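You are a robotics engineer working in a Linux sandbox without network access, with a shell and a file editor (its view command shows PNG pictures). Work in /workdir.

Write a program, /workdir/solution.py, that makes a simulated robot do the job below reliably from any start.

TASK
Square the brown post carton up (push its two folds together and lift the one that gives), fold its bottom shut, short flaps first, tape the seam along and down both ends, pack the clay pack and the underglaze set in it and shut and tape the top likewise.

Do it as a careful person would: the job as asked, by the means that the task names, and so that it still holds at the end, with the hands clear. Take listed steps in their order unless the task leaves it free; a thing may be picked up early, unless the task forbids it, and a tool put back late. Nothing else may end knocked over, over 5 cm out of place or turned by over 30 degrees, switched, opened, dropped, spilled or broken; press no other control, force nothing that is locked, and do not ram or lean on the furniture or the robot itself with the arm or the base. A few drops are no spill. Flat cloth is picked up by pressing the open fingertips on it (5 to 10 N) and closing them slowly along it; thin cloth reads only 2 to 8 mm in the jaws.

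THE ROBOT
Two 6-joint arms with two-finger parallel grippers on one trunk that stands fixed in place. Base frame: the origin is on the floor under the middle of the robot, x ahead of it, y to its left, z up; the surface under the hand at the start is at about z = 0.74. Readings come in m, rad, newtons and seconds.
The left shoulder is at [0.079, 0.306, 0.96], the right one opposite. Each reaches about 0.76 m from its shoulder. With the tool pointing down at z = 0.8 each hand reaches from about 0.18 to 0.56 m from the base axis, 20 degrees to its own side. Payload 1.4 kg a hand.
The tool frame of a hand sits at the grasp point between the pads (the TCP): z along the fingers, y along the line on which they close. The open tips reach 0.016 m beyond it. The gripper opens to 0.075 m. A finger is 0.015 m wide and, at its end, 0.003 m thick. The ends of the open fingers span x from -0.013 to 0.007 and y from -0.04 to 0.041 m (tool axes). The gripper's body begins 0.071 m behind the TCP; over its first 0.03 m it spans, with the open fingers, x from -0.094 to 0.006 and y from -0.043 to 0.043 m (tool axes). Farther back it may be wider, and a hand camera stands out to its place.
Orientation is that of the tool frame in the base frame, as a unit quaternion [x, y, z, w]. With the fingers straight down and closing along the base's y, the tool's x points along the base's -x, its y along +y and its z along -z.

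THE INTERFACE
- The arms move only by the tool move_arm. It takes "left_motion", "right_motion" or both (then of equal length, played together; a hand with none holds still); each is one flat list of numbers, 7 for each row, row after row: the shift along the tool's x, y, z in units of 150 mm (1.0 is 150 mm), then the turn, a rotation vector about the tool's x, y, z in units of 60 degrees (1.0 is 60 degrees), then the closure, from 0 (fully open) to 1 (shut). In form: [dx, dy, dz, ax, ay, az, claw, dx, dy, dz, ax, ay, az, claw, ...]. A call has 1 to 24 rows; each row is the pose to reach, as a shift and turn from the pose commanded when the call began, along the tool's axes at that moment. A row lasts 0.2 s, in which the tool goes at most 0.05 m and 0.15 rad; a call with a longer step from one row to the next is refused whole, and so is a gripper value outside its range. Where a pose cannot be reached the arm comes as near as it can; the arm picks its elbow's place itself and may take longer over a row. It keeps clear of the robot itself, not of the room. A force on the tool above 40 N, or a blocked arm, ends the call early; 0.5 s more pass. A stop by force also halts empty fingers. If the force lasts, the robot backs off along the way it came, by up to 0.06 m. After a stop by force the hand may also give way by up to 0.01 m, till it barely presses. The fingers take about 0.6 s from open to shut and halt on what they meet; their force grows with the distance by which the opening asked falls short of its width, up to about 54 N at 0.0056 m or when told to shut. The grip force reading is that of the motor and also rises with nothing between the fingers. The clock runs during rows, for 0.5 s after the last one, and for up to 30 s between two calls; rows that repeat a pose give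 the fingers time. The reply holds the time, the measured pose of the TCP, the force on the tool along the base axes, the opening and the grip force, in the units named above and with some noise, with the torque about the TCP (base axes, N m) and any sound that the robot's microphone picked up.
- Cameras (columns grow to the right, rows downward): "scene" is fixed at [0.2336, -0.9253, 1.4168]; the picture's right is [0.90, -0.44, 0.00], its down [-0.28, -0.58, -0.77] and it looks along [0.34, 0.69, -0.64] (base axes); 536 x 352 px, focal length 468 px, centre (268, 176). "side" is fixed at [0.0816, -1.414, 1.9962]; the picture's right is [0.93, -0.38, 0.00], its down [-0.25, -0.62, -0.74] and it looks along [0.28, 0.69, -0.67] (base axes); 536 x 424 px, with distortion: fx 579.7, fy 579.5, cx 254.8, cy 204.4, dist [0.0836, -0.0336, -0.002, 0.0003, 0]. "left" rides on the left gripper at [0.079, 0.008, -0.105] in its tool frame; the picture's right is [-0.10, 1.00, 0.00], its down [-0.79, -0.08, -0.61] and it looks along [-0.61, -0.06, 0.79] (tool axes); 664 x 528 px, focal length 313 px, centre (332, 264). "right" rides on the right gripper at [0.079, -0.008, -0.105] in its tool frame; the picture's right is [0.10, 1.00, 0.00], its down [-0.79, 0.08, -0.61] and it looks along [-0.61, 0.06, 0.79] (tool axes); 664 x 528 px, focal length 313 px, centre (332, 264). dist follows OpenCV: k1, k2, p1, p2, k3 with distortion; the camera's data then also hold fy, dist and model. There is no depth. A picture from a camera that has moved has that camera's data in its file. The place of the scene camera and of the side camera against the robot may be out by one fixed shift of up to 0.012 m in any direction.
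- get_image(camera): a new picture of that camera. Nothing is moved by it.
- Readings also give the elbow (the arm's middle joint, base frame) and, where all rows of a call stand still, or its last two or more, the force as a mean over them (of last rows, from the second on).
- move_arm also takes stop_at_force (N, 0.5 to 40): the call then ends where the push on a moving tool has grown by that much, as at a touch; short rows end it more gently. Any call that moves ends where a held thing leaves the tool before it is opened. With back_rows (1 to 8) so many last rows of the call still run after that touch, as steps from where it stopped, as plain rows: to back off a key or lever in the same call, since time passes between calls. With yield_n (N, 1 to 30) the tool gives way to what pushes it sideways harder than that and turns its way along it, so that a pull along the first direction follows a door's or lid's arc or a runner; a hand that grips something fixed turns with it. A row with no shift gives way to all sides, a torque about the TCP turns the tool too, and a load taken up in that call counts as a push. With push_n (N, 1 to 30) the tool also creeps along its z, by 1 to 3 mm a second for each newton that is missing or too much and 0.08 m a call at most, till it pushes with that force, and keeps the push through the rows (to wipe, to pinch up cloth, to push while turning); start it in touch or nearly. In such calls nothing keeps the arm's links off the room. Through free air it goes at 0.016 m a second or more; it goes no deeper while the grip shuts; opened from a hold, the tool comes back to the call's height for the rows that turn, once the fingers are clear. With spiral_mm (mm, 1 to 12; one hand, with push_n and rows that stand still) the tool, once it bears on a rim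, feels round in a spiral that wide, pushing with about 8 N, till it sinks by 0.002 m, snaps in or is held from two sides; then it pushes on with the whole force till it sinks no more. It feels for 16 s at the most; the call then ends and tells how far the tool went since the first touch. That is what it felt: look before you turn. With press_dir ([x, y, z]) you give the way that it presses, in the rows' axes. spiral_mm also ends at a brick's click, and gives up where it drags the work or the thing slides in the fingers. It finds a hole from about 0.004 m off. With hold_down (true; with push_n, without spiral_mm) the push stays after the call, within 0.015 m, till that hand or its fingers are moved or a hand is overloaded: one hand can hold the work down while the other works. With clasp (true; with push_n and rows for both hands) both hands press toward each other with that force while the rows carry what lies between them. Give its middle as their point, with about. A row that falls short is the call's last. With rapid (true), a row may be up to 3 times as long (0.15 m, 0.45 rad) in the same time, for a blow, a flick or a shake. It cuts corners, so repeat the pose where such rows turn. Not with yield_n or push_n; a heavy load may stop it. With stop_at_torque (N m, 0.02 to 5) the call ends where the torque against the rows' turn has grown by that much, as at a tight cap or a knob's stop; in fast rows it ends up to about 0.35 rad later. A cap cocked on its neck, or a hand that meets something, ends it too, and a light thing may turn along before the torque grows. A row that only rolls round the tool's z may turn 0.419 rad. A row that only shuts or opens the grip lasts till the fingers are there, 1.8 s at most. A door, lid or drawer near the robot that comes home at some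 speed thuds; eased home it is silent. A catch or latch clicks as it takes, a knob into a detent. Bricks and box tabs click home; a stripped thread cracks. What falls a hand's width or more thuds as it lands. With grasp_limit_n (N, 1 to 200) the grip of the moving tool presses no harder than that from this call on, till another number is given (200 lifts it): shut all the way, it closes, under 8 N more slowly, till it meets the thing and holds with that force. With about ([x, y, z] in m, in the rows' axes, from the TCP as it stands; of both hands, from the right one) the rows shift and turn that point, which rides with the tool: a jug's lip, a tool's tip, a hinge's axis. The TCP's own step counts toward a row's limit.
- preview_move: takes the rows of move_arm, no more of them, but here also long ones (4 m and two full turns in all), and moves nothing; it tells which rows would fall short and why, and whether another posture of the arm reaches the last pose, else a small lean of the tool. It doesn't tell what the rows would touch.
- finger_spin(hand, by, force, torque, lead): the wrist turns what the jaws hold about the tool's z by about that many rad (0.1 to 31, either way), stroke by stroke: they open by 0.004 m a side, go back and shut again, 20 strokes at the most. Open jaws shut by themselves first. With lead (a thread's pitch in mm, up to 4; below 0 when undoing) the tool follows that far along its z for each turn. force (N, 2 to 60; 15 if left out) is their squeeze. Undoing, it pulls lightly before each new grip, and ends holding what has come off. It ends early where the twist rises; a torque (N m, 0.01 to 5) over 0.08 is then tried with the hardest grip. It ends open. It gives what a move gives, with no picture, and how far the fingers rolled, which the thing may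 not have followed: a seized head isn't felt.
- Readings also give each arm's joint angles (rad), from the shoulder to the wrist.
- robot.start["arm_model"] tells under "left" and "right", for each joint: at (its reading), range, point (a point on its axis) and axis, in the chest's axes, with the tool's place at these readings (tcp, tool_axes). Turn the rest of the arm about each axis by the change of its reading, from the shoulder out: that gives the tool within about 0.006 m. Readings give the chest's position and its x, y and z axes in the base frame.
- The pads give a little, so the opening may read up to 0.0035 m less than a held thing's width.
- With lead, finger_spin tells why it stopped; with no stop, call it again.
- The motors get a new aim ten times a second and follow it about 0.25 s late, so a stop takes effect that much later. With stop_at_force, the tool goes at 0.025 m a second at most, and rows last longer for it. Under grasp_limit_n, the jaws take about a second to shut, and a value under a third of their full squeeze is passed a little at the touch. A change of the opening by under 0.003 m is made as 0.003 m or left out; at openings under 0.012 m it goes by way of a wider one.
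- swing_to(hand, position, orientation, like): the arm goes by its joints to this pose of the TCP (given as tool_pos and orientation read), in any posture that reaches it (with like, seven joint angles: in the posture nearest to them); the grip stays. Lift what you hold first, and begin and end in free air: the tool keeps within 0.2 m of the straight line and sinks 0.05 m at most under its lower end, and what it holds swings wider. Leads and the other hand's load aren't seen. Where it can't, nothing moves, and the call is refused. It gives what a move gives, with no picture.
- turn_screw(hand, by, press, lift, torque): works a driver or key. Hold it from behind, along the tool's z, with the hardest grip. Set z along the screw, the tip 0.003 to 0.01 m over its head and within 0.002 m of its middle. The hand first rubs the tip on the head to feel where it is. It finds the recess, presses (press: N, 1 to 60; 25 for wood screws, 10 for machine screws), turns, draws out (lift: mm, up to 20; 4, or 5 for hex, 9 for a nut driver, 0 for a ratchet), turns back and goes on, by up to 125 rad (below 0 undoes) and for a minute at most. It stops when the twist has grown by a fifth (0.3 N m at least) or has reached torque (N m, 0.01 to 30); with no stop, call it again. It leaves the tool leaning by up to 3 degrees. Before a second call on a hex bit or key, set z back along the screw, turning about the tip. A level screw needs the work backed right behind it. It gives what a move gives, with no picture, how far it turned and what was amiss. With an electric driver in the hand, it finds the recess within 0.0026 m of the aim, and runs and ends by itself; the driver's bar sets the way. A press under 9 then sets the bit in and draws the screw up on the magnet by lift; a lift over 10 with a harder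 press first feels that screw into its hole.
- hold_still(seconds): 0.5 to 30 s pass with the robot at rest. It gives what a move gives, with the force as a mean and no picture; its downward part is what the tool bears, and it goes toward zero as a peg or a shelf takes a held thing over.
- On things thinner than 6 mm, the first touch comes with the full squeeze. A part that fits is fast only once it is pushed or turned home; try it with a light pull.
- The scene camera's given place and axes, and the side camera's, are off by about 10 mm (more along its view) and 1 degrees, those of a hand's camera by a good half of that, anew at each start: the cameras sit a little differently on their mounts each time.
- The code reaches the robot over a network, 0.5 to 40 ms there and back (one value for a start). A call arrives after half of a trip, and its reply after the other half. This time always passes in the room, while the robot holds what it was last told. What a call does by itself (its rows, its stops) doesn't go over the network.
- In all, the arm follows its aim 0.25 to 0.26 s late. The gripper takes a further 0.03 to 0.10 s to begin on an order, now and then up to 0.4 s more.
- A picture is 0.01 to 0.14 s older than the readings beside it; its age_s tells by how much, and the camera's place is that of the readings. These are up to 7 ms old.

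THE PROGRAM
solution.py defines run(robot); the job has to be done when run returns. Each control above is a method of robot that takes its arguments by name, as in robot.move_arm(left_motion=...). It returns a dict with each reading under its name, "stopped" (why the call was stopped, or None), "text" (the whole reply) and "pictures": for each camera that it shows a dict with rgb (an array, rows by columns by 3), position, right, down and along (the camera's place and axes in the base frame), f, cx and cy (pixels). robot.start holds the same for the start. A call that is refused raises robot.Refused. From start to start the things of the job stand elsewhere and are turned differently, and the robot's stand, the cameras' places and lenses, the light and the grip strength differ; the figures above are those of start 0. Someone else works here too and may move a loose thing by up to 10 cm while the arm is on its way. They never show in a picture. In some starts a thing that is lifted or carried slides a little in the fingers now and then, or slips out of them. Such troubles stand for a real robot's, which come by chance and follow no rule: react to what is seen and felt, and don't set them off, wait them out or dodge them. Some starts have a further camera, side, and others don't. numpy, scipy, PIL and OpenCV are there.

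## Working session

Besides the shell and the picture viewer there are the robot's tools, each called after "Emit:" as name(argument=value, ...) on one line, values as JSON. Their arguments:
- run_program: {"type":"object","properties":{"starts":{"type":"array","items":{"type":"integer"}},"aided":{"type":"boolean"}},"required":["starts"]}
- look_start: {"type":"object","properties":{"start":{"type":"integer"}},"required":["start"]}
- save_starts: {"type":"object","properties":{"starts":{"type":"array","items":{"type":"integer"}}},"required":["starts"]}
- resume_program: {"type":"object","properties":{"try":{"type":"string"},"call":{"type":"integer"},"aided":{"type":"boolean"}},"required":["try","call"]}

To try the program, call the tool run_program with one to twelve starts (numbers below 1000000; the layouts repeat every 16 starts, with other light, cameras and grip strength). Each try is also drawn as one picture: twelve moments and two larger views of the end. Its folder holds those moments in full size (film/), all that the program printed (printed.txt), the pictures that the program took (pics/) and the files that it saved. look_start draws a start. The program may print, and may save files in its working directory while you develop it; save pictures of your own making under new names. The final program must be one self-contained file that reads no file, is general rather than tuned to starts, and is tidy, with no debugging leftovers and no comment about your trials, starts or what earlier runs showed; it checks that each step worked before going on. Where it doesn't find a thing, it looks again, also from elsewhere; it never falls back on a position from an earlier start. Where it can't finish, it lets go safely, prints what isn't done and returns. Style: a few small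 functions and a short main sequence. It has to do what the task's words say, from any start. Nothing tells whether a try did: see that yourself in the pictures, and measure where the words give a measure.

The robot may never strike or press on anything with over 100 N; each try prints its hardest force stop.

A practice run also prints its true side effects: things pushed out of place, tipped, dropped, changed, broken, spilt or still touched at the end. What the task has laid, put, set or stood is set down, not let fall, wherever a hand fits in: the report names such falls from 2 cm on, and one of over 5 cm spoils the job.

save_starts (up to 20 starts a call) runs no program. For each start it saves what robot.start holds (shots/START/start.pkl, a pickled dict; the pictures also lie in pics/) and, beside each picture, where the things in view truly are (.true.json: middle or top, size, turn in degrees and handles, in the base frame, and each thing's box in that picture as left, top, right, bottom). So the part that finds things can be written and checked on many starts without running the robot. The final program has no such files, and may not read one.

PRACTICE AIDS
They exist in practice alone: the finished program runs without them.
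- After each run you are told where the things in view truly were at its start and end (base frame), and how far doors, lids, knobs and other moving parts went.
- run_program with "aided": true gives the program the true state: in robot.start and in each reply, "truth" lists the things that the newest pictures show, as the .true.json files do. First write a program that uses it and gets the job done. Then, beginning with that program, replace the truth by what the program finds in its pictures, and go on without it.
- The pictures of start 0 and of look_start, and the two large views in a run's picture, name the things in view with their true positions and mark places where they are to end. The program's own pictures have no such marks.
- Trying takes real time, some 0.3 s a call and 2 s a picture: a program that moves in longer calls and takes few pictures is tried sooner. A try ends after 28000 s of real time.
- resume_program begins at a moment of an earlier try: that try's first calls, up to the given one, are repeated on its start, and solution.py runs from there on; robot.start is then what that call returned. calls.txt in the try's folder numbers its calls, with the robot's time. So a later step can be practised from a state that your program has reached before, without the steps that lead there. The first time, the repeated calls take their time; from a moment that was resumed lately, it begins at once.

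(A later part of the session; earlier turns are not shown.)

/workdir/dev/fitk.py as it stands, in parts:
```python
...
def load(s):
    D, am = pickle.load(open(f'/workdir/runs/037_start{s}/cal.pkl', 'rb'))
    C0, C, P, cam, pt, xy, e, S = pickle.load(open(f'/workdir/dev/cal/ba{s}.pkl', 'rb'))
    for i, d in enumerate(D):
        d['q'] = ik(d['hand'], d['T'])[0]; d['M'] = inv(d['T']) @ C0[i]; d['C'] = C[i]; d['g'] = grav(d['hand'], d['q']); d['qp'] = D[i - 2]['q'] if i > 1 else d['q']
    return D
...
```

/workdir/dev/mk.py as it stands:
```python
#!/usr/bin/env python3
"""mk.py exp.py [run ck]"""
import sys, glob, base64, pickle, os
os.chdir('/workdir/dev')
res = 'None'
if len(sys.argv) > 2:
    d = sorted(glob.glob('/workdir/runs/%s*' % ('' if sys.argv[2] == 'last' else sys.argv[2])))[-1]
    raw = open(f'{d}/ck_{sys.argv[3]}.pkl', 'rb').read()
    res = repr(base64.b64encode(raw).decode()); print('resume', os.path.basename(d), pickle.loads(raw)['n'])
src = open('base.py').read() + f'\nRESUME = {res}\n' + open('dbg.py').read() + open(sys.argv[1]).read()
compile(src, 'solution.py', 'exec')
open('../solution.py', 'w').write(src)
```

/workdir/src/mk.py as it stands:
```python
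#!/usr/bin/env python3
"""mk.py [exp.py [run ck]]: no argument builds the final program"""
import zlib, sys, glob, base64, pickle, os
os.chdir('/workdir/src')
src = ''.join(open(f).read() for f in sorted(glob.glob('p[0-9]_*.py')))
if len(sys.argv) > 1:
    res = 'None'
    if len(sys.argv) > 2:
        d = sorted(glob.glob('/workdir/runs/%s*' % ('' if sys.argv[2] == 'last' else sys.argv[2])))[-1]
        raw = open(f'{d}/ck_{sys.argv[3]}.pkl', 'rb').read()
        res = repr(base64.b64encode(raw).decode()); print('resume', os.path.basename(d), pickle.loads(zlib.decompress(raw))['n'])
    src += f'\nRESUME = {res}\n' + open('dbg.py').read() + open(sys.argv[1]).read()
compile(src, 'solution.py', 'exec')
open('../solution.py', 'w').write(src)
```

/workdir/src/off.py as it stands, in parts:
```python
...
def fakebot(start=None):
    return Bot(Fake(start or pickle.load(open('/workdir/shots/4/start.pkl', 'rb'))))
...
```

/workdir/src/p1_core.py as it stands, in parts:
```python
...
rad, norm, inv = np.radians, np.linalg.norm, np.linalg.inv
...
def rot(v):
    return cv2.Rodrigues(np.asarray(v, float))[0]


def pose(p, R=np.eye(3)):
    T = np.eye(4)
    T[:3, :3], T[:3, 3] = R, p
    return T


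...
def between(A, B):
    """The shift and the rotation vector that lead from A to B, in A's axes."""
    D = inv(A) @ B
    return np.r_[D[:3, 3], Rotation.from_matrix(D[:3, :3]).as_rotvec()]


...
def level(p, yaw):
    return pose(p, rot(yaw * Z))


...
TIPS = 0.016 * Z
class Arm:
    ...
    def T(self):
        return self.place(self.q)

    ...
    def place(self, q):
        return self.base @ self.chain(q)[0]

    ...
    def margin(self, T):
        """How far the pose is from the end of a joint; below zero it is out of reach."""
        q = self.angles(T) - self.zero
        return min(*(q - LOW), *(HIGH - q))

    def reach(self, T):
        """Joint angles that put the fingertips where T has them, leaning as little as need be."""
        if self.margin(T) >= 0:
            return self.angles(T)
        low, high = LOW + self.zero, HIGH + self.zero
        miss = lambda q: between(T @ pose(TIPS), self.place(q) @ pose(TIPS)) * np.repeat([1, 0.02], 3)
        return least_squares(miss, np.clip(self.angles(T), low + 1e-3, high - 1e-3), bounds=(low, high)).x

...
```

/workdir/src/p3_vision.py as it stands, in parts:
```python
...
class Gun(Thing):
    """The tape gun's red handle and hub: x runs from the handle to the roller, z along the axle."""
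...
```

```bash
cd /workdir/src; cat > o_r.py <<'E'
from off import *
b=fakebot(); L,R=b.arms
def grip(alpha, gx=-0.07, flip=1):
    z = np.array([np.sin(rad(alpha)), 0, -np.cos(rad(alpha))]); return pose([gx, -0.017, -0.005], np.column_stack([np.cross(-flip*Y, z), -flip*Y, z]))
def gun(u,z,lean,G):
    Rm=rot(rad(lean)*-Y)@np.column_stack([-Z,np.cross(-Y,-Z),-Y]); return pose(np.array([u,0,z])-Rm@Gun.ROLLER,Rm)@G
def lean(a,T):
    d=between(T@pose(TIPS),a.place(a.reach(T))@pose(TIPS)); return int(np.degrees(norm(d[3:]))) if a.margin(T)<0 else -int(np.degrees(a.margin(T)))
guns=[l['red tape gun'] for l in pickle.load(open('lay.pk','rb')) if l['red tape gun']]+[[.481,-.631,10],[.503,-.527,24]]
for alpha,flip in ((20,1),(0,1),(35,1),(20,-1),(40,-1),(55,-1),(0,-1)):
    G=grip(alpha,flip=flip); mis=[]
    for x,y,a in guns:
        H=level([x,y,.029],rad(a))@G
        mis.append(next((d for d in sorted(range(-90,91,2),key=abs) if R.margin(pose(H[:3,3],rot(Z*rad(d))@H[:3,:3]))>0),99))
    print(alpha,flip,mis)
    for cy,top in ((-.08,.181),(0,.107),(-.2,.181),(-.2,.107)):
        F=level([.46,cy,0],-np.pi/2); print('    ',cy,top,[lean(R,F@gun(u,top+h,l,G)) for u,h,l in ((.18,-.04,-10),(.125,-.065,-10),(.125,0,0),(.11,.012,20),(0,.012,25),(-.03,.012,20))])
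E
python3 o_r.py
```

```text
20 1 [10, 8, 0, 12, 0, 12, 14, 18, -2, 30, 24, 2, 0]
     -0.08 0.181 [-49, -43, -62, -44, -29, -30]
     0 0.107 [-34, -32, -50, -35, -24, -25]
     -0.2 0.181 [-50, -47, -62, -63, -41, -42]
     -0.2 0.107 [-44, -34, -44, -46, -41, -42]
0 1 [14, 14, 0, 16, 2, 18, 18, 24, 99, 36, 28, 8, 4]
     -0.08 0.181 [-28, -23, -39, -48, -32, -32]
     0 0.107 [-17, -17, -30, -38, -26, -25]
     -0.2 0.181 [-36, -27, -39, -40, -47, -46]
     -0.2 0.107 [-26, -18, -25, -25, -35, -37]
35 1 [8, 8, -2, 12, 0, 10, 12, 16, 0, 28, 22, 2, 0]
     -0.08 0.181 [-54, -61, -43, -31, 2, 3]
     0 0.107 [-50, -48, -57, -39, 4, 5]
     -0.2 0.181 [-48, -57, -43, -42, -31, -29]
     -0.2 0.107 [-54, -51, -59, -58, -41, -44]
20 -1 [0, 0, 0, 0, 0, 0, 0, 0, -28, 0, 0, 0, 0]
     -0.08 0.181 [52, 45, 45, 40, 27, 26]
     0 0.107 [43, 37, 36, 30, 22, 22]
     -0.2 0.181 [37, 54, 45, 46, 36, 39]
     -0.2 0.107 [37, 58, 45, 46, 38, 41]
40 -1 [0, 0, 0, 0, 0, 0, 0, 0, -2, 0, 0, 0, 0]
     -0.08 0.181 [53, 45, 42, 33, 27, 26]
     0 0.107 [42, 36, 33, 24, 21, 21]
     -0.2 0.181 [33, 39, 43, 49, 32, 31]
     -0.2 0.107 [33, 39, 43, 49, 30, 30]
55 -1 [0, 0, 0, 0, 0, 0, 0, 0, 0, 0, 0, 0, 0]
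     -0.08 0.181 [45, 47, 42, 34, 32, 30]
     0 0.107 [44, 37, 33, 24, 26, 25]
     -0.2 0.181 [31, 37, 43, 46, 34, 33]
     -0.2 0.107 [31, 37, 43, 43, 28, 28]
0 -1 [42, 38, 20, 44, 0, 0, 0, 0, 99, 0, 4, 2, 0]
     -0.08 0.181 [55, 48, 60, 37, 26, 28]
     0 0.107 [45, 40, 61, 37, 24, 26]
     -0.2 0.181 [49, 53, 50, 45, 33, 36]
     -0.2 0.107 [54, 56, 50, 45, 36, 40]
```

```bash
cd /workdir; ls; ls src dev; cat mk.py; cat src/p1_core.py
```

```text
dev
pics
runs
shots
solution.py
src
start0
tab.py
v
dev:
anch.py
ba.py
ba2.py
ba3.py
ba4.py
ba5.py
base.py
c1.py
cal
col.py
dbg.py
design.py
e1.py
e2.py
e3.py
e4.py
e5.py
e6.py
f1.py
f2.py
f3.py
fit2.py
fitk.py
flatv.py
g1.py
g2.py
g3.py
g4.py
gun.py
h1.py
h2.py
h3.py
h4.py
h5.py
h6.py
h7.py
h8.py
h9.py
ident.py
mk.py
mk.sh
mon.py
o3
o4
pl.py
rect.py
s1.py
s2.py
s3.py
s4.py
s5.py
t1.py
t2.py
vg.py
vis0.py
ws.py
x.py

src:
dbg.py
lay.pk
mk.py
o_cal.py
o_col.py
o_f.py
o_lay.py
o_leaf.py
o_m.py
o_mos.py
o_r.py
o_v.py
o_v2.py
off.py
p1_core.py
p2_cal.py
p3_vision.py
p4_find.py
p5_hands.py
p6_square.py
smoke.py
x1.py
x2.py
"""Square up, shut, pack and tape a post carton with two soft arms and their hand cameras.

Places are in the base frame with heights counted from the table top. On the carton, u runs
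along the seam to the robot's right and v runs away from the robot.
"""
import cv2
import numpy as np
from scipy.optimize import least_squares, minimize
from scipy.spatial.transform import Rotation

X, Y, Z = np.eye(3)
rad, norm, inv = np.radians, np.linalg.norm, np.linalg.inv


class Trouble(Exception):
    """Something did not go as planned."""


# ---------------------------------------------------------------- geometry

def unit(v):
    return np.asarray(v, float) / norm(v, axis=-1, keepdims=True)


def rot(v):
    return cv2.Rodrigues(np.asarray(v, float))[0]


def pose(p, R=np.eye(3)):
    T = np.eye(4)
    T[:3, :3], T[:3, 3] = R, p
    return T


def screw(x):
    """The pose for a shift and a rotation vector."""
    return pose(x[:3], rot(x[3:6]))


def between(A, B):
    """The shift and the rotation vector that lead from A to B, in A's axes."""
    D = inv(A) @ B
    return np.r_[D[:3, 3], Rotation.from_matrix(D[:3, :3]).as_rotvec()]


def put(T, points):
    return points @ T[:3, :3].T + T[:3, 3]


def moved(T, shift):
    return pose(shift) @ T


def level(p, yaw):
    return pose(p, rot(yaw * Z))


def heading(T):
    return np.arctan2(T[1, 0], T[0, 0])


def blend(A, B, part):
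    """The pose part of the way from A to B."""
    return A @ screw(between(A, B) * part)


def wrap(angle, period=2 * np.pi):
    return (angle + period / 2) % period - period / 2


def tip(p, along, x):
    """The tool pose with the fingertips at p, pointing along a direction."""
    z = unit(along)
    y = unit(np.cross(z, x))
    return pose(p - 0.016 * z, np.column_stack([np.cross(y, z), y, z]))


# ---------------------------------------------------------------- arms

LOW = np.array([-2.52, -1.47, 0.48, -1.47, 0.10, -1.99])
HIGH = np.array([2.95, 1.99, 2.99, 1.47, 3.04, 1.99])
UPPER, FORE, ELBOW_BEND = 0.264, 0.2523, 0.2402
STIFFNESS = np.array([80, 80, 80, 10, 10, 10.0])
FLEX = np.array([0.0012, 0.0012, 0.0012, 0.008, 0.010, 0.012])
FRICTION = np.array([0.0035, 0.0105, 0.0075, 0.0045, 0.0055, 0.0045])
HAND_WEIGHT, HAND_MIDDLE = np.array([0, 22, 8, 7, 8, 10.0]), np.array([-0.032, 0, -0.096])
TIPS = 0.016 * Z


class Arm:
    """One arm. `read` and `sent` are motor angles; `q` and `T` are the true angles and tool pose."""

    def __init__(self, bot, name, side):
        self.bot, self.name, self.side = bot, name, side
        self.claw, self.load, self.holds = 0.0, (0.0, TIPS), None
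        self.set_errors(np.zeros(18))
        self.update(bot.robot.start)
        self.sent = self.read
        picture = bot.robot.start["pictures"][name]
        axes = np.column_stack([picture[k] for k in ("right", "down", "along")])
        self.mount = inv(self.place(self.read)) @ pose(picture["position"] - 0.74 * Z, axes)

    def set_errors(self, x):
        """Take the zero errors of the joints, and the errors of the shoulder's and camera's place."""
        self.zero, self.skew = x[:6], screw(x[12:])
        self.base = moved(screw(x[6:12]), [0.06, -0.3 * self.side, 0.22])

    def update(self, reply):
        self.read = np.delete(reply[self.name + "_joint angles"], 2)
        self.width = reply[self.name + "_width"]

    @property
    def q(self):
        return self.read + self.bend(self.read)

    @property
    def T(self):
        return self.place(self.q)

    def chain(self, q):
        """The tool pose seen from the shoulder, and the Jacobian."""
        turn, aside, roll = self.side * np.array([q[0], np.pi / 2 - q[4], q[5]])
        out, n = np.array([[np.cos(turn), np.sin(turn), 0], [-np.sin(turn), np.cos(turn), 0]])
        upper, fore, hand = (np.sin(t) * out + np.cos(t) * Z for t in np.cumsum(q[1:4]) - [0, ELBOW_BEND, 0])
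        joints = np.cumsum([0 * Z, 0.02 * out, UPPER * upper, FORE * fore, 0.074 * hand, 0 * Z], 0)
        z, x0 = np.cos(aside) * hand + np.sin(aside) * n, np.cross(n, hand)
        x = np.cos(roll) * x0 + np.sin(roll) * np.cross(z, x0)
        p = joints[-1] + 0.1663 * z + 0.044 * x
        axes = np.array([self.side * Z, n, n, n, self.side * x0, self.side * z])
        return pose(p, np.column_stack([x, np.cross(z, x), z])), np.c_[np.cross(axes, p - joints), axes].T

    def place(self, q):
        return self.base @ self.chain(q)[0]

    def angles(self, T):
        """The joint angles for a tool pose, whether or not they are in range."""
        x, _, z, p = (inv(self.base) @ T)[:3].T
        wrist = p - 0.1663 * z - 0.044 * x
        out = unit(wrist * [1, 1, 0])
        n, pitch = np.cross(Z, out), np.arctan2(-z[2], z @ out)
        hand = np.cos(pitch) * out - np.sin(pitch) * Z
        w, x0 = wrist - 0.074 * hand - 0.02 * out, np.cross(n, hand)
        elbow = np.arccos(np.clip((w @ w - UPPER**2 - FORE**2) / (2 * UPPER * FORE), -1, 1))
        lift = np.arctan2(w @ out, w[2]) - np.arctan2(FORE * np.sin(elbow), UPPER + FORE * np.cos(elbow))
        turn, aside = np.arctan2(out[1], out[0]), np.arcsin(z @ n)
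        roll = np.arctan2(np.cross(x0, x) @ z, x0 @ x)
        return np.array([self.side * turn, lift, elbow + ELBOW_BEND, pitch + np.pi / 2 - lift - elbow - ELBOW_BEND,
                         np.pi / 2 - self.side * aside, self.side * roll])

    def margin(self, T):
        """How far the pose is from the end of a joint; below zero it is out of reach."""
        q = self.angles(T) - self.zero
        return min(*(q - LOW), *(HIGH - q))

    def reach(self, T):
        """Joint angles that put the fingertips where T has them, leaning as little as need be."""
        if self.margin(T) >= 0:
            return self.angles(T)
        low, high = LOW + self.zero, HIGH + self.zero
        miss = lambda q: between(T @ pose(TIPS), self.place(q) @ pose(TIPS)) * np.repeat([1, 0.02], 3)
        return least_squares(miss, np.clip(self.angles(T), low + 1e-3, high - 1e-3), bounds=(low, high)).x

    def torque(self, q, force, at):
        """The joint torques that give a force at a point of the tool."""
        T, J = self.chain(q)
        return J.T @ np.r_[force, np.cross(T[:3, :3] @ at, force)]

    def bend(self, q):
        """True less read joint angles."""
        weight, middle = self.load
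        return self.zero + FLEX * (HAND_WEIGHT * self.torque(q, -Z, HAND_MIDDLE) + self.torque(q, -weight * Z, middle))

    def order(self, q, force=0 * Z, at=TIPS):
        """The motor angles that hold the soft arm at q while it pushes with a force."""
        weight, middle = self.load
        return (q - self.bend(q) + self.torque(q, weight * Z, middle) / STIFFNESS
                + self.torque(q, force, at) * (1 / STIFFNESS + FLEX))

    def lead(self, qs, force=0 * Z, at=TIPS):
        """Motor angles that draw the arm through qs against the friction in its joints."""
        drag, orders = np.zeros(6), []
        for before, q in zip([self.q, *qs], qs):
            drag = np.clip(drag + 4 * (q - before), -FRICTION, FRICTION)
            orders.append(self.order(q, force, at) + drag)
        return orders

    def spring(self, T):
        """The force that holds the fingertips back from where T has them."""
        J = np.array([self.torque(self.q, e, TIPS) for e in (X, Y, Z)])
        return np.linalg.solve(J / STIFFNESS @ J.T, put(T, TIPS) - put(self.T, TIPS))

    def move(self, *poses, force=0 * Z, **how):
        self.bot.move({self: poses}, {self: force}, **how)

    def grip(self, claw, limit=200):
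        self.claw = claw
        self.bot.send({self: [self.sent] * 6}, grasp_limit_n=limit)

    def regain(self):
        """After a call that was cut short, tell the motors anew to stay where they are."""
        self.sent = np.clip(self.order(self.q), LOW, HIGH)
        T = moved(self.chain(self.sent)[0], [0.06, -0.3 * self.side, 0.96])
        self.bot.call("swing_to", hand=self.name, position=T[:3, 3].tolist(),
                      orientation=Rotation.from_matrix(T[:3, :3]).as_quat().tolist(),
                      like=np.insert(self.sent, 2, 0).tolist())


def pieces(A, B, step, turn):
    d = between(A, B)
    return int(max(norm(d[:3]) / step, norm(d[3:]) / turn)) + 1


class Bot:
    """Both arms."""

    def __init__(self, robot):
        self.robot = robot
        self.arms = self.left, self.right = Arm(self, "left", -1), Arm(self, "right", 1)

    def call(self, tool, **args):
        reply = getattr(self.robot, tool)(**args)
        for arm in self.arms:
            arm.update(reply)
        return reply

    def wait(self, seconds):
        self.call("hold_still", seconds=seconds)

    def send(self, orders, **options):
        """Play motor angles, given for each arm in equal numbers."""
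        arms = list(orders)
        rows = [np.array([arm.sent for arm in arms])]
        for goal in np.clip(np.stack(list(orders.values()), 1), LOW - 0.04, HIGH + 0.04):
            n = max(pieces(arm.place(a), arm.place(b), 0.047, 0.14) for arm, a, b in zip(arms, rows[-1], goal))
            rows += list(np.linspace(rows[-1], goal, n + 1)[1:])
        for i in range(1, len(rows), 24):
            part, motions = np.array(rows[i:i + 24]), {}
            for arm, qs in zip(arms, part.swapaxes(0, 1)):
                steps = [between(arm.place(arm.sent), arm.place(q)) / np.repeat([0.15, rad(60)], 3) for q in qs]
                motions[arm.name + "_motion"] = np.c_[steps, np.full(len(qs), arm.claw)].ravel().tolist()
                arm.sent = qs[-1]
            reply = self.call("move_arm", **motions, **options)
            if reply["stopped"] or "out of reach" in reply["text"]:
                for arm in arms:
                    arm.regain()
                raise Trouble(reply["stopped"] or "a hand could not get there")

    def move(self, ways, forces=None, at=TIPS, step=0.04):
        """Take each arm in straight lines through its poses, pushing with its force."""
        qs, now = {arm: [] for arm in ways}, [arm.T for arm in ways]
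        for goals in zip(*ways.values()):
            n = max(pieces(A, B, step, min(0.12, 6 * step)) for A, B in zip(now, goals))
            for arm, A, B in zip(ways, now, goals):
                qs[arm] += [arm.reach(blend(A, B, k / n)) for k in range(1, n + 1)]
            now = goals
        self.send({arm: arm.lead(qs[arm], (forces or {}).get(arm, 0 * Z), at) for arm in ways})

    def swing(self, goals):
        """Take each arm by its joints through free air to its angles."""
        n = int(max(abs(q - arm.q).max() for arm, q in goals.items()) / 0.1) + 1
        ease = np.minimum(np.arange(1, n + 2) / n, 1)[:, None]
        self.send({arm: arm.lead(arm.q + ease * (q - arm.q)) for arm, q in goals.items()})

    def settle(self, goals, step=0.04):
        """Move to poses and then work off what friction leaves of the way."""
        self.move({arm: [T] for arm, T in goals.items()}, step=step)
        for _ in range(3):
            orders = {}
            for arm, T in goals.items():
                q = arm.reach(T)
                if norm(put(arm.place(q), TIPS) - put(arm.T, TIPS)) > 0.001:
                    lag, miss = arm.sent - arm.order(arm.q), q - arm.q
                    fresh = np.clip(4 * miss, -FRICTION, FRICTION)
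                    orders[arm] = [arm.order(q) + np.where((lag - fresh) * np.sign(miss) > 0, lag, fresh)]
            if orders:
                self.send(orders)cat: mk.py: No such file or directory
```

```bash
cd /workdir; cat src/p2_cal.py src/p3_vision.py
```

```text
# ---------------------------------------------------------------- cameras

HOME = rad([20, -1, 82, 78, 69, -20])
SURVEY = rad([[36, -26, 102, 70, 86, -41], [42, -26, 138, 29, 100, -39], [12, 22, 80, 72, 60, -89],
              [7, 32, 63, 79, 49, -2], [-4, 28, 97, 48, 34, 82], [-43, 3, 145, 52, 20, 43],
              [-41, 13, 73, 78, 72, -8], [-9, -17, 92, 80, 108, -77], [30, -7, 139, 41, 148, -97],
              [28, 36, 74, 76, 122, -70], [26, 5, 80, 76, 105, 0], [20, -1, 82, 78, 69, -20]])
FINGERS = np.array([(220, 212), (264, 212), (264, 420), (305, 420), (305, 368), (395, 362), (388, 195), (432, 195),
                    (478, 262), (570, 322), (622, 400), (550, 490), (550, 528), (130, 528), (130, 478), (55, 400),
                    (82, 348), (188, 262)])

GREY, WHITE = (0, 360, 0, 0.17, 0.55), (0, 360, 0, 0.2, 1.18)
CARD, TAPE, RED = (18, 28, 0.32, 1, 0.08), (18, 28, 0.76, 1, 0.15), (350, 24, 0.62, 1, 0.15)
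GREEN, PURPLE = (118, 60, 0.14, 1, 0.08), (255, 48, 0.18, 1, 0.1)


class View:
    """A picture from a hand camera with open fingers."""

    def __init__(self, arm):
        picture = arm.bot.robot.get_image(camera=arm.name)["pictures"][arm.name]
        self.arm, self.read, self.rgb = arm, arm.read, picture["rgb"]
        self.C = arm.T @ arm.mount @ arm.skew
        self.f, self.centre = picture["f"], np.array([picture["cx"], picture["cy"]]) - 0.5
        free = cv2.fillPoly(np.ones(self.rgb.shape[:2], np.uint8), [FINGERS], 0)
        self.free = free[:, ::-arm.side].copy()
        r, g, b = np.log(cv2.GaussianBlur(self.rgb.astype(np.float32), (0, 0), 0.7) + 25).transpose(2, 0, 1)
        self.tone = np.dstack([r - b, 2 * g - r - b, 0.2 * (r + g + b)])

    def project(self, points):
        p = (points - self.C[:3, 3]) @ self.C[:3, :3]
        return p[..., :2] / np.maximum(p[..., 2:], 0.01) * self.f + self.centre

    def mask(self, colour):
        """Where the picture has a colour, given by its hue and saturation against the table's grey."""
        balanced = cv2.blur(self.rgb, (3, 3)) / self.arm.grey
        hue, strength, light = cv2.split(cv2.cvtColor(balanced.astype(np.float32), cv2.COLOR_RGB2HSV))
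        first, span, weakest, strongest, darkest = colour
        found = ((hue - first) % 360 <= span) & (strength >= weakest) & (strength <= strongest) & (light > darkest)
        return cv2.medianBlur(found.astype(np.uint8), 3)


def features(view):
    """Rays and descriptors of the picture's features."""
    points, looks = cv2.SIFT_create(1500, contrastThreshold=0.03).detectAndCompute(view.rgb, view.free)
    xy = (np.array([p.pt for p in points]) - 0.25 - view.centre) / view.f
    return np.c_[xy, np.ones(len(xy))], np.sqrt(looks / looks.sum(1, keepdims=True))


def matches(views):
    """Rows of two view numbers and two rays that show the same point."""
    found, rows = [features(view) for view in views], []
    for a, (rays_a, looks_a) in enumerate(found):
        for b, (rays_b, looks_b) in enumerate(found[:a]):
            unlike = 1 - looks_a @ looks_b.T
            best, second = np.partition(unlike, 1)[:, :2].T
            clear = best < 0.6 * second
            p, q = rays_a[clear], rays_b[unlike.argmin(1)[clear]]
            if len(p) >= 15:
                _, agree = cv2.findEssentialMat(p[:, :2], q[:, :2], np.eye(3), cv2.USAC_MAGSAC, 0.999, 0.003)
                if agree is not None and agree.sum() >= 15:
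                    k = np.flatnonzero(agree)[::agree.sum() // 50 + 1]
                    rows.append(np.c_[np.tile([a, b], (len(k), 1)), unit(p[k]), unit(q[k])])
    return np.vstack(rows)


def slopes(f, x, h):
    y = f(x)
    return np.array([(f(x + h * e) - y) / h for e in np.eye(len(x))]).T


def calibrate(bot, views):
    """Fit the arms' errors so that the rays to the same point meet; give the share that do."""
    pairs = matches(views)
    a, b = pairs[:, :2].T.astype(int)
    spread = np.tile(np.repeat([0.012, 0.05, 0.05, 0.05, 0.05, 0.05, 0.02, 0.008, 0.005, 0.01], [1] * 6 + [3] * 4), 2)
    slack = np.repeat([0.0005, 0.0018], 3)

    def cameras(x):
        for arm, errors in zip(bot.arms, (x[:36] * spread).reshape(2, 18)):
            arm.set_errors(errors)
        return np.array([v.arm.place(v.read + v.arm.bend(v.read)) @ v.arm.mount @ v.arm.skew @ screw(play * slack)
                         for v, play in zip(views, x[36:].reshape(-1, 6))])

    def gaps(x):
        C = cameras(x)
        p, q = (C[a, :3, :3] @ pairs[:, 2:5, None])[..., 0], (C[b, :3, :3] @ pairs[:, 5:, None])[..., 0]
        base = C[a, :3, 3] - C[b, :3, 3]
        m, n = np.cross(base, p), np.cross(base, q)
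        return (m * q).sum(1) / np.sqrt((m * m + n * n).sum(1)) * views[0].f

    x = np.zeros(36 + 6 * len(views))
    for k in range(24):
        if k % 4 == 0:
            J = slopes(gaps, x, 1e-4)
        r = gaps(x)
        w = 0.5 / (max(0.5, 30 * 0.7**k)**2 + r * r)
        x -= np.linalg.solve(J.T @ (w[:, None] * J) + np.eye(len(x)), J.T @ (w * r) + x)
    for view, C in zip(views, cameras(x)):
        view.C = C
    return (abs(gaps(x)) < 1).mean()


def survey(bot):
    """Look at the table from many postures."""
    views = []
    for q in SURVEY:
        bot.swing({arm: q for arm in bot.arms})
        views += [View(arm) for arm in bot.arms]
    return views


# ---------------------------------------------------------------- fitting shapes to pictures

GRID = np.stack(np.meshgrid(np.arange(0.15, 0.85, 0.004), np.arange(-0.9, 0.6, 0.004), [0], indexing="ij"), -1)[:, :, 0]


def sample(image, at, mode=cv2.INTER_LINEAR):
    return cv2.remap(image, at.astype(np.float32), None, mode)


def share(views, masks, points):
    """For each point, the share of the pictures that have it in their mask."""
    hits = seen = 0.0
    for view, mask in zip(views, masks):
        at = view.project(points)
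        hits, seen = hits + sample(mask & view.free, at, cv2.INTER_NEAREST), seen + sample(view.free, at, cv2.INTER_NEAREST)
    return hits / np.maximum(seen, min(len(views), 2))


def block(low, high):
    """The six faces of a box."""
    corners = np.array([[(low, high)[i >> k & 1][k] for k in range(3)] for i in range(8)], float)
    return corners[[[0, 2, 3, 1], [4, 5, 7, 6], [0, 1, 5, 4], [2, 6, 7, 3], [0, 4, 6, 2], [1, 3, 7, 5]]]


def sides(faces):
    return np.stack([faces, np.roll(faces, -1, 1)], 2).reshape(-1, 2, 3)


def hidden(points, faces, eye):
    """Which points lie behind one of the faces."""
    a, b = faces[:, 1] - faces[:, 0], faces[:, 3] - faces[:, 0]
    M = inv(np.stack([a, b, np.cross(a, b)], 2))
    start, way = np.einsum("fij,fj->fi", M, eye - faces[:, 0]), np.einsum("fij,pj->pfi", M, points - eye)
    t = -start[:, 2] / (way[..., 2] + 1e-12)
    inside = (abs(start[:, :2] + t[..., None] * way[..., :2] - 0.5) < 0.5).all(2)
    return (inside & (t > 0) & (t < 1 - 0.002 / norm(points - eye, axis=1)[:, None])).any(1)


def nearest_edges(view, points, along, reach):
    """Where the picture has an edge across from each point, its normal, its weight, and whether it is in view."""
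    at = view.project(points)
    way = unit(view.project(points + 0.01 * along) - at + 1e-9)
    normal, s = way[:, ::-1] * [1, -1], np.arange(-reach - 1.5, reach + 2)
    line = at[:, None] + s[:, None] * normal[:, None]
    step = norm(np.diff(sum(sample(view.tone, line + k * way[:, None]) for k in (-2, 0, 2)) / 3, axis=1), axis=2)
    a, b, c, s = step[:, :-2], step[:, 1:-1], step[:, 2:], s[2:-1] - 0.5
    peak = (b >= a) & (b >= c)
    best = np.arange(len(at)), (peak * np.minimum(b, 0.12) * np.exp(-(s / reach)**2)).argmax(1)
    shift = (s + np.clip(0.5 * (a - c) / np.minimum(a - 2 * b + c, -1e-6), -0.5, 0.5))[best]
    in_view = sample(view.free, line, cv2.INTER_NEAREST).min(1)
    return at + shift[:, None] * normal, normal, in_view * (peak * np.clip(b / 0.04 - 0.25, 0, 1))[best], in_view


class Thing:
    """A thing with a pose T, the angles of its joints, and a body of four-sided faces."""
    joints, least_fill, least_sharp = np.zeros(0), 0.4, 0.45

    def edges(self, joints):
        return sides(self.faces(joints))

    def changed(self, x):
        """The pose and the joints after a shift, a turn about the middle and a change of the joints."""
        return pose(self.T[:3, 3] + x[:3], rot(x[3:6]) @ self.T[:3, :3]), self.joints + x[6:]

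    def shape(self, x, part):
        T, joints = self.changed(x)
        return put(T, part(joints))

    def mask(self, view):
        return cv2.morphologyEx(view.mask(self.colour), cv2.MORPH_CLOSE, np.ones((9, 9)))

    def cover(self, x, views, masks):
        """How many pixels of the silhouettes have the thing's colour, and how many there are."""
        faces, hits, area = self.shape(x, self.faces), 0, 1
        for view, (mask, free) in zip(views, masks):
            inside = np.zeros_like(mask)
            for face in ((view.project(faces) - 1) / 3 * 16).astype(np.int32):
                cv2.fillConvexPoly(inside, face, 1, shift=4)
            hits, area = hits + cv2.countNonZero(inside & mask), area + cv2.countNonZero(inside & free)
        return hits, area

    def overlap(self, views, masks, spread):
        """The change that lays the silhouettes best on the thing's colour."""
        def score(x):
            hits, area = self.cover(x, views, masks)
            return hits - 0.6 * self.least_fill * area - 3 * norm(x / (spread + 1e-9))**2

        rng, x = np.random.default_rng(0), 0 * spread
        best = score(x)
        for size in np.geomspace(1, 0.02, 200 * np.count_nonzero(spread)):
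            trial = x + size * spread * rng.normal(size=len(x)) * (rng.random(len(x)) < 0.5)
            if (better := score(trial)) > best:
                x, best = trial, better
        return x

    def snap(self, views, x, spread):
        """The change that lays the edges best on those of the pictures, and the share that then fit."""
        ends, x0 = self.shape(x, self.edges), x
        counts = np.maximum(norm(ends[:, 1] - ends[:, 0], axis=1) / 0.006, 1).astype(int)
        edge = np.repeat(np.arange(len(counts)), counts)
        t = np.concatenate([(np.arange(n) + 0.5) / n for n in counts])[:, None]

        def outline(x):
            a, b = self.shape(x, self.edges)[edge].swapaxes(0, 1)
            return a + t * (b - a), b - a

        def misses(x):
            points = outline(x)[0]
            return np.concatenate([((view.project(points[k]) - at) * normal).sum(1)
                                   for view, k, at, normal in zip(views, shown, ats, normals)])

        for reach in (8, 5, 3, 2):
            (points, along), faces = outline(x), self.shape(x, self.faces)
            shown = [~hidden(points, faces, view.C[:3, 3]) for view in views]
            ats, normals, weights, in_view = zip(*(nearest_edges(view, points[k], along[k], reach)
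                                                   for view, k in zip(views, shown)))
            J = slopes(lambda d: misses(x + d * spread), 0 * x, 0.001)
            for _ in range(4):
                r = misses(x)
                w = 0.1 * np.concatenate(weights) / (1 + (4 * r / reach)**2)
                x = x - spread * np.linalg.solve(J.T @ (w[:, None] * J) + np.eye(len(x)),
                                                 J.T @ (w * r) + (x - x0) / (spread + 1e-9))
        return x, np.concatenate(weights) @ (abs(misses(x)) < 1.5) / (np.concatenate(in_view).sum() + 20)

    def fit(self, views, spread=(0.02, 0.02, 0, 0, 0, 0.3)):
        """Fit the thing to the pictures near where it is thought to be; tell whether it is there."""
        spread = np.pad(spread, (0, 6 + len(self.joints) - len(spread)))
        few, fits = views[::len(views) // 12 | 1], []
        masks = [((self.mask(view) & view.free)[1::3, 1::3], view.free[1::3, 1::3]) for view in few]
        for start in 0 * spread, self.overlap(few, masks, spread):
            x, sharp = self.snap(views, start, spread / 3)
            fits.append((np.divide(*self.cover(x, few, masks)), sharp, x))
        self.filled, self.sharp, x = max(fits, key=lambda fit: fit[0] + fit[1])
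        if self.filled < self.least_fill or self.sharp < self.least_sharp:
            return False
        self.T, self.joints = self.changed(x)
        return True

    def seek(self, views, table):
        """Put the thing where the pictures show most of its colour on the table."""
        middle = self.shape(np.zeros(6 + len(self.joints)), self.faces).mean((0, 1))
        votes = share(views, [self.mask(view) for view in views], GRID + middle * Z) * table
        votes = cv2.GaussianBlur(votes, (0, 0), self.radius / 0.004)
        self.T = moved(self.T, GRID.reshape(-1, 3)[votes.argmax()] - middle * [1, 1, 0])


class Pack(Thing):
    radius, squeeze = 0.02, 25

    def __init__(self, name, size, colour, weight):
        self.name, self.size, self.colour, self.weight, self.width = name, np.array(size), colour, weight, size[1]
        self.T = pose(size[2] / 2 * Z)

    def faces(self, joints):
        return block(-self.size / 2, self.size / 2)

    def mask(self, view):
        mask = cv2.morphologyEx(view.mask(self.colour), cv2.MORPH_OPEN, np.ones((3, 3)))
        label = view.mask(WHITE) & cv2.dilate(mask, np.ones((25, 25)))
        mask = cv2.morphologyEx(mask | label, cv2.MORPH_CLOSE, np.ones((19, 19)))
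        for patch in cv2.findContours(mask, cv2.RETR_EXTERNAL, cv2.CHAIN_APPROX_SIMPLE)[0]:
            cv2.fillConvexPoly(mask, cv2.convexHull(patch), 1)
        return mask

    def grasps(self, *tilts):
        """Tool poses across the pack, in its frame, that lean so many degrees toward the camera."""
        return [level(0 * Z, turn) @ tip([shift, 0, self.size[2] / 2 - 0.024], rot(-rad(tilt) * Y) @ -Z, -X)
                for turn in (0, np.pi) for tilt in tilts for shift in (0, -0.015, 0.015)]


class Gun(Thing):
    """The tape gun's red handle and hub: x runs from the handle to the roller, z along the axle."""
    name, colour, radius, weight, width, squeeze = "tape gun", RED, 0.04, 4.1, 0.022, 200
    AXLE, ROLLER = np.array([0.035, 0.0085, 0]), np.array([0.1415, -0.0505, 0])
    HANDLE = block([-0.155, -0.027, -0.015], [-0.032, -0.006, 0.015])
    RING = np.array([rot(turn * Z) @ X for turn in rad(np.arange(0, 360, 18))])

    def __init__(self):
        self.T = pose(0.029 * Z)

    def faces(self, joints):
        return np.vstack([self.HANDLE, (self.AXLE + 0.037 * self.RING + 0.027 * Z).reshape(4, 5, 3).swapaxes(0, 1)])

    def edges(self, joints):
        rims = np.array([0.037 * self.RING + 0.027 * Z, 0.0545 * self.RING + 0.025 * Z])
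        return np.vstack([sides(self.HANDLE), sides(self.AXLE + rims)])


class Carton(Thing):
    """The carton: x along the seam, y along the tube, z across it.

    Its joints are the angle between two walls, the four flaps toward -y (which point at the robot or up)
    and the four toward +y. Of each four, the first and third are the long ones.
    """
    name, colour, radius, least_fill, least_sharp = "carton", CARD, 0.08, 0.88, 0.25
    WALL, NEAR, FAR = 0, np.arange(1, 5), np.arange(5, 9)

    def __init__(self):
        self.T, self.joints = level(0.078 * Z, -np.pi / 2), np.r_[rad(2), np.zeros(8)]

    @property
    def frame(self):
        """The frame on the table under the carton's middle: u, v and up."""
        return level(self.T[:3, 3] * [1, 1, 0], heading(self.T))

    def faces(self, joints):
        slant = np.cos(joints[0]) * X + np.sin(joints[0]) * Z
        ways = np.array([X, slant, -X, -slant])[:, None]
        out = ways[..., ::-1] * [1, 0, -1]
        corners = np.cumsum([[-0.11, 0, -0.075], 0.22 * X, 0.15 * slant, -0.22 * X, -0.15 * slant], 0)
        lines = np.stack([corners[:-1], corners[1:]], 1) + 0.003 * out + 0.0015 * ways * [[-1], [1]]
        half = np.array([0.0505, 0.047, 0.0505, 0.047])[:, None, None] * Y
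        faces = [np.hstack([lines - half, (lines + half)[:, ::-1]])]
        for end, angles in ((-1, joints[self.NEAR]), (1, joints[self.FAR])):
            cos, sin = np.cos(angles)[:, None, None], np.sin(angles)[:, None, None]
            hinge = lines + end * half + 0.003 * (ways * [[1], [-1]] + (cos - 1) * out + sin * end * Y)
            faces.append(np.hstack([hinge, (hinge + 0.0762 * (cos * end * Y - sin * out))[:, ::-1]]))
        return np.vstack(faces)
```

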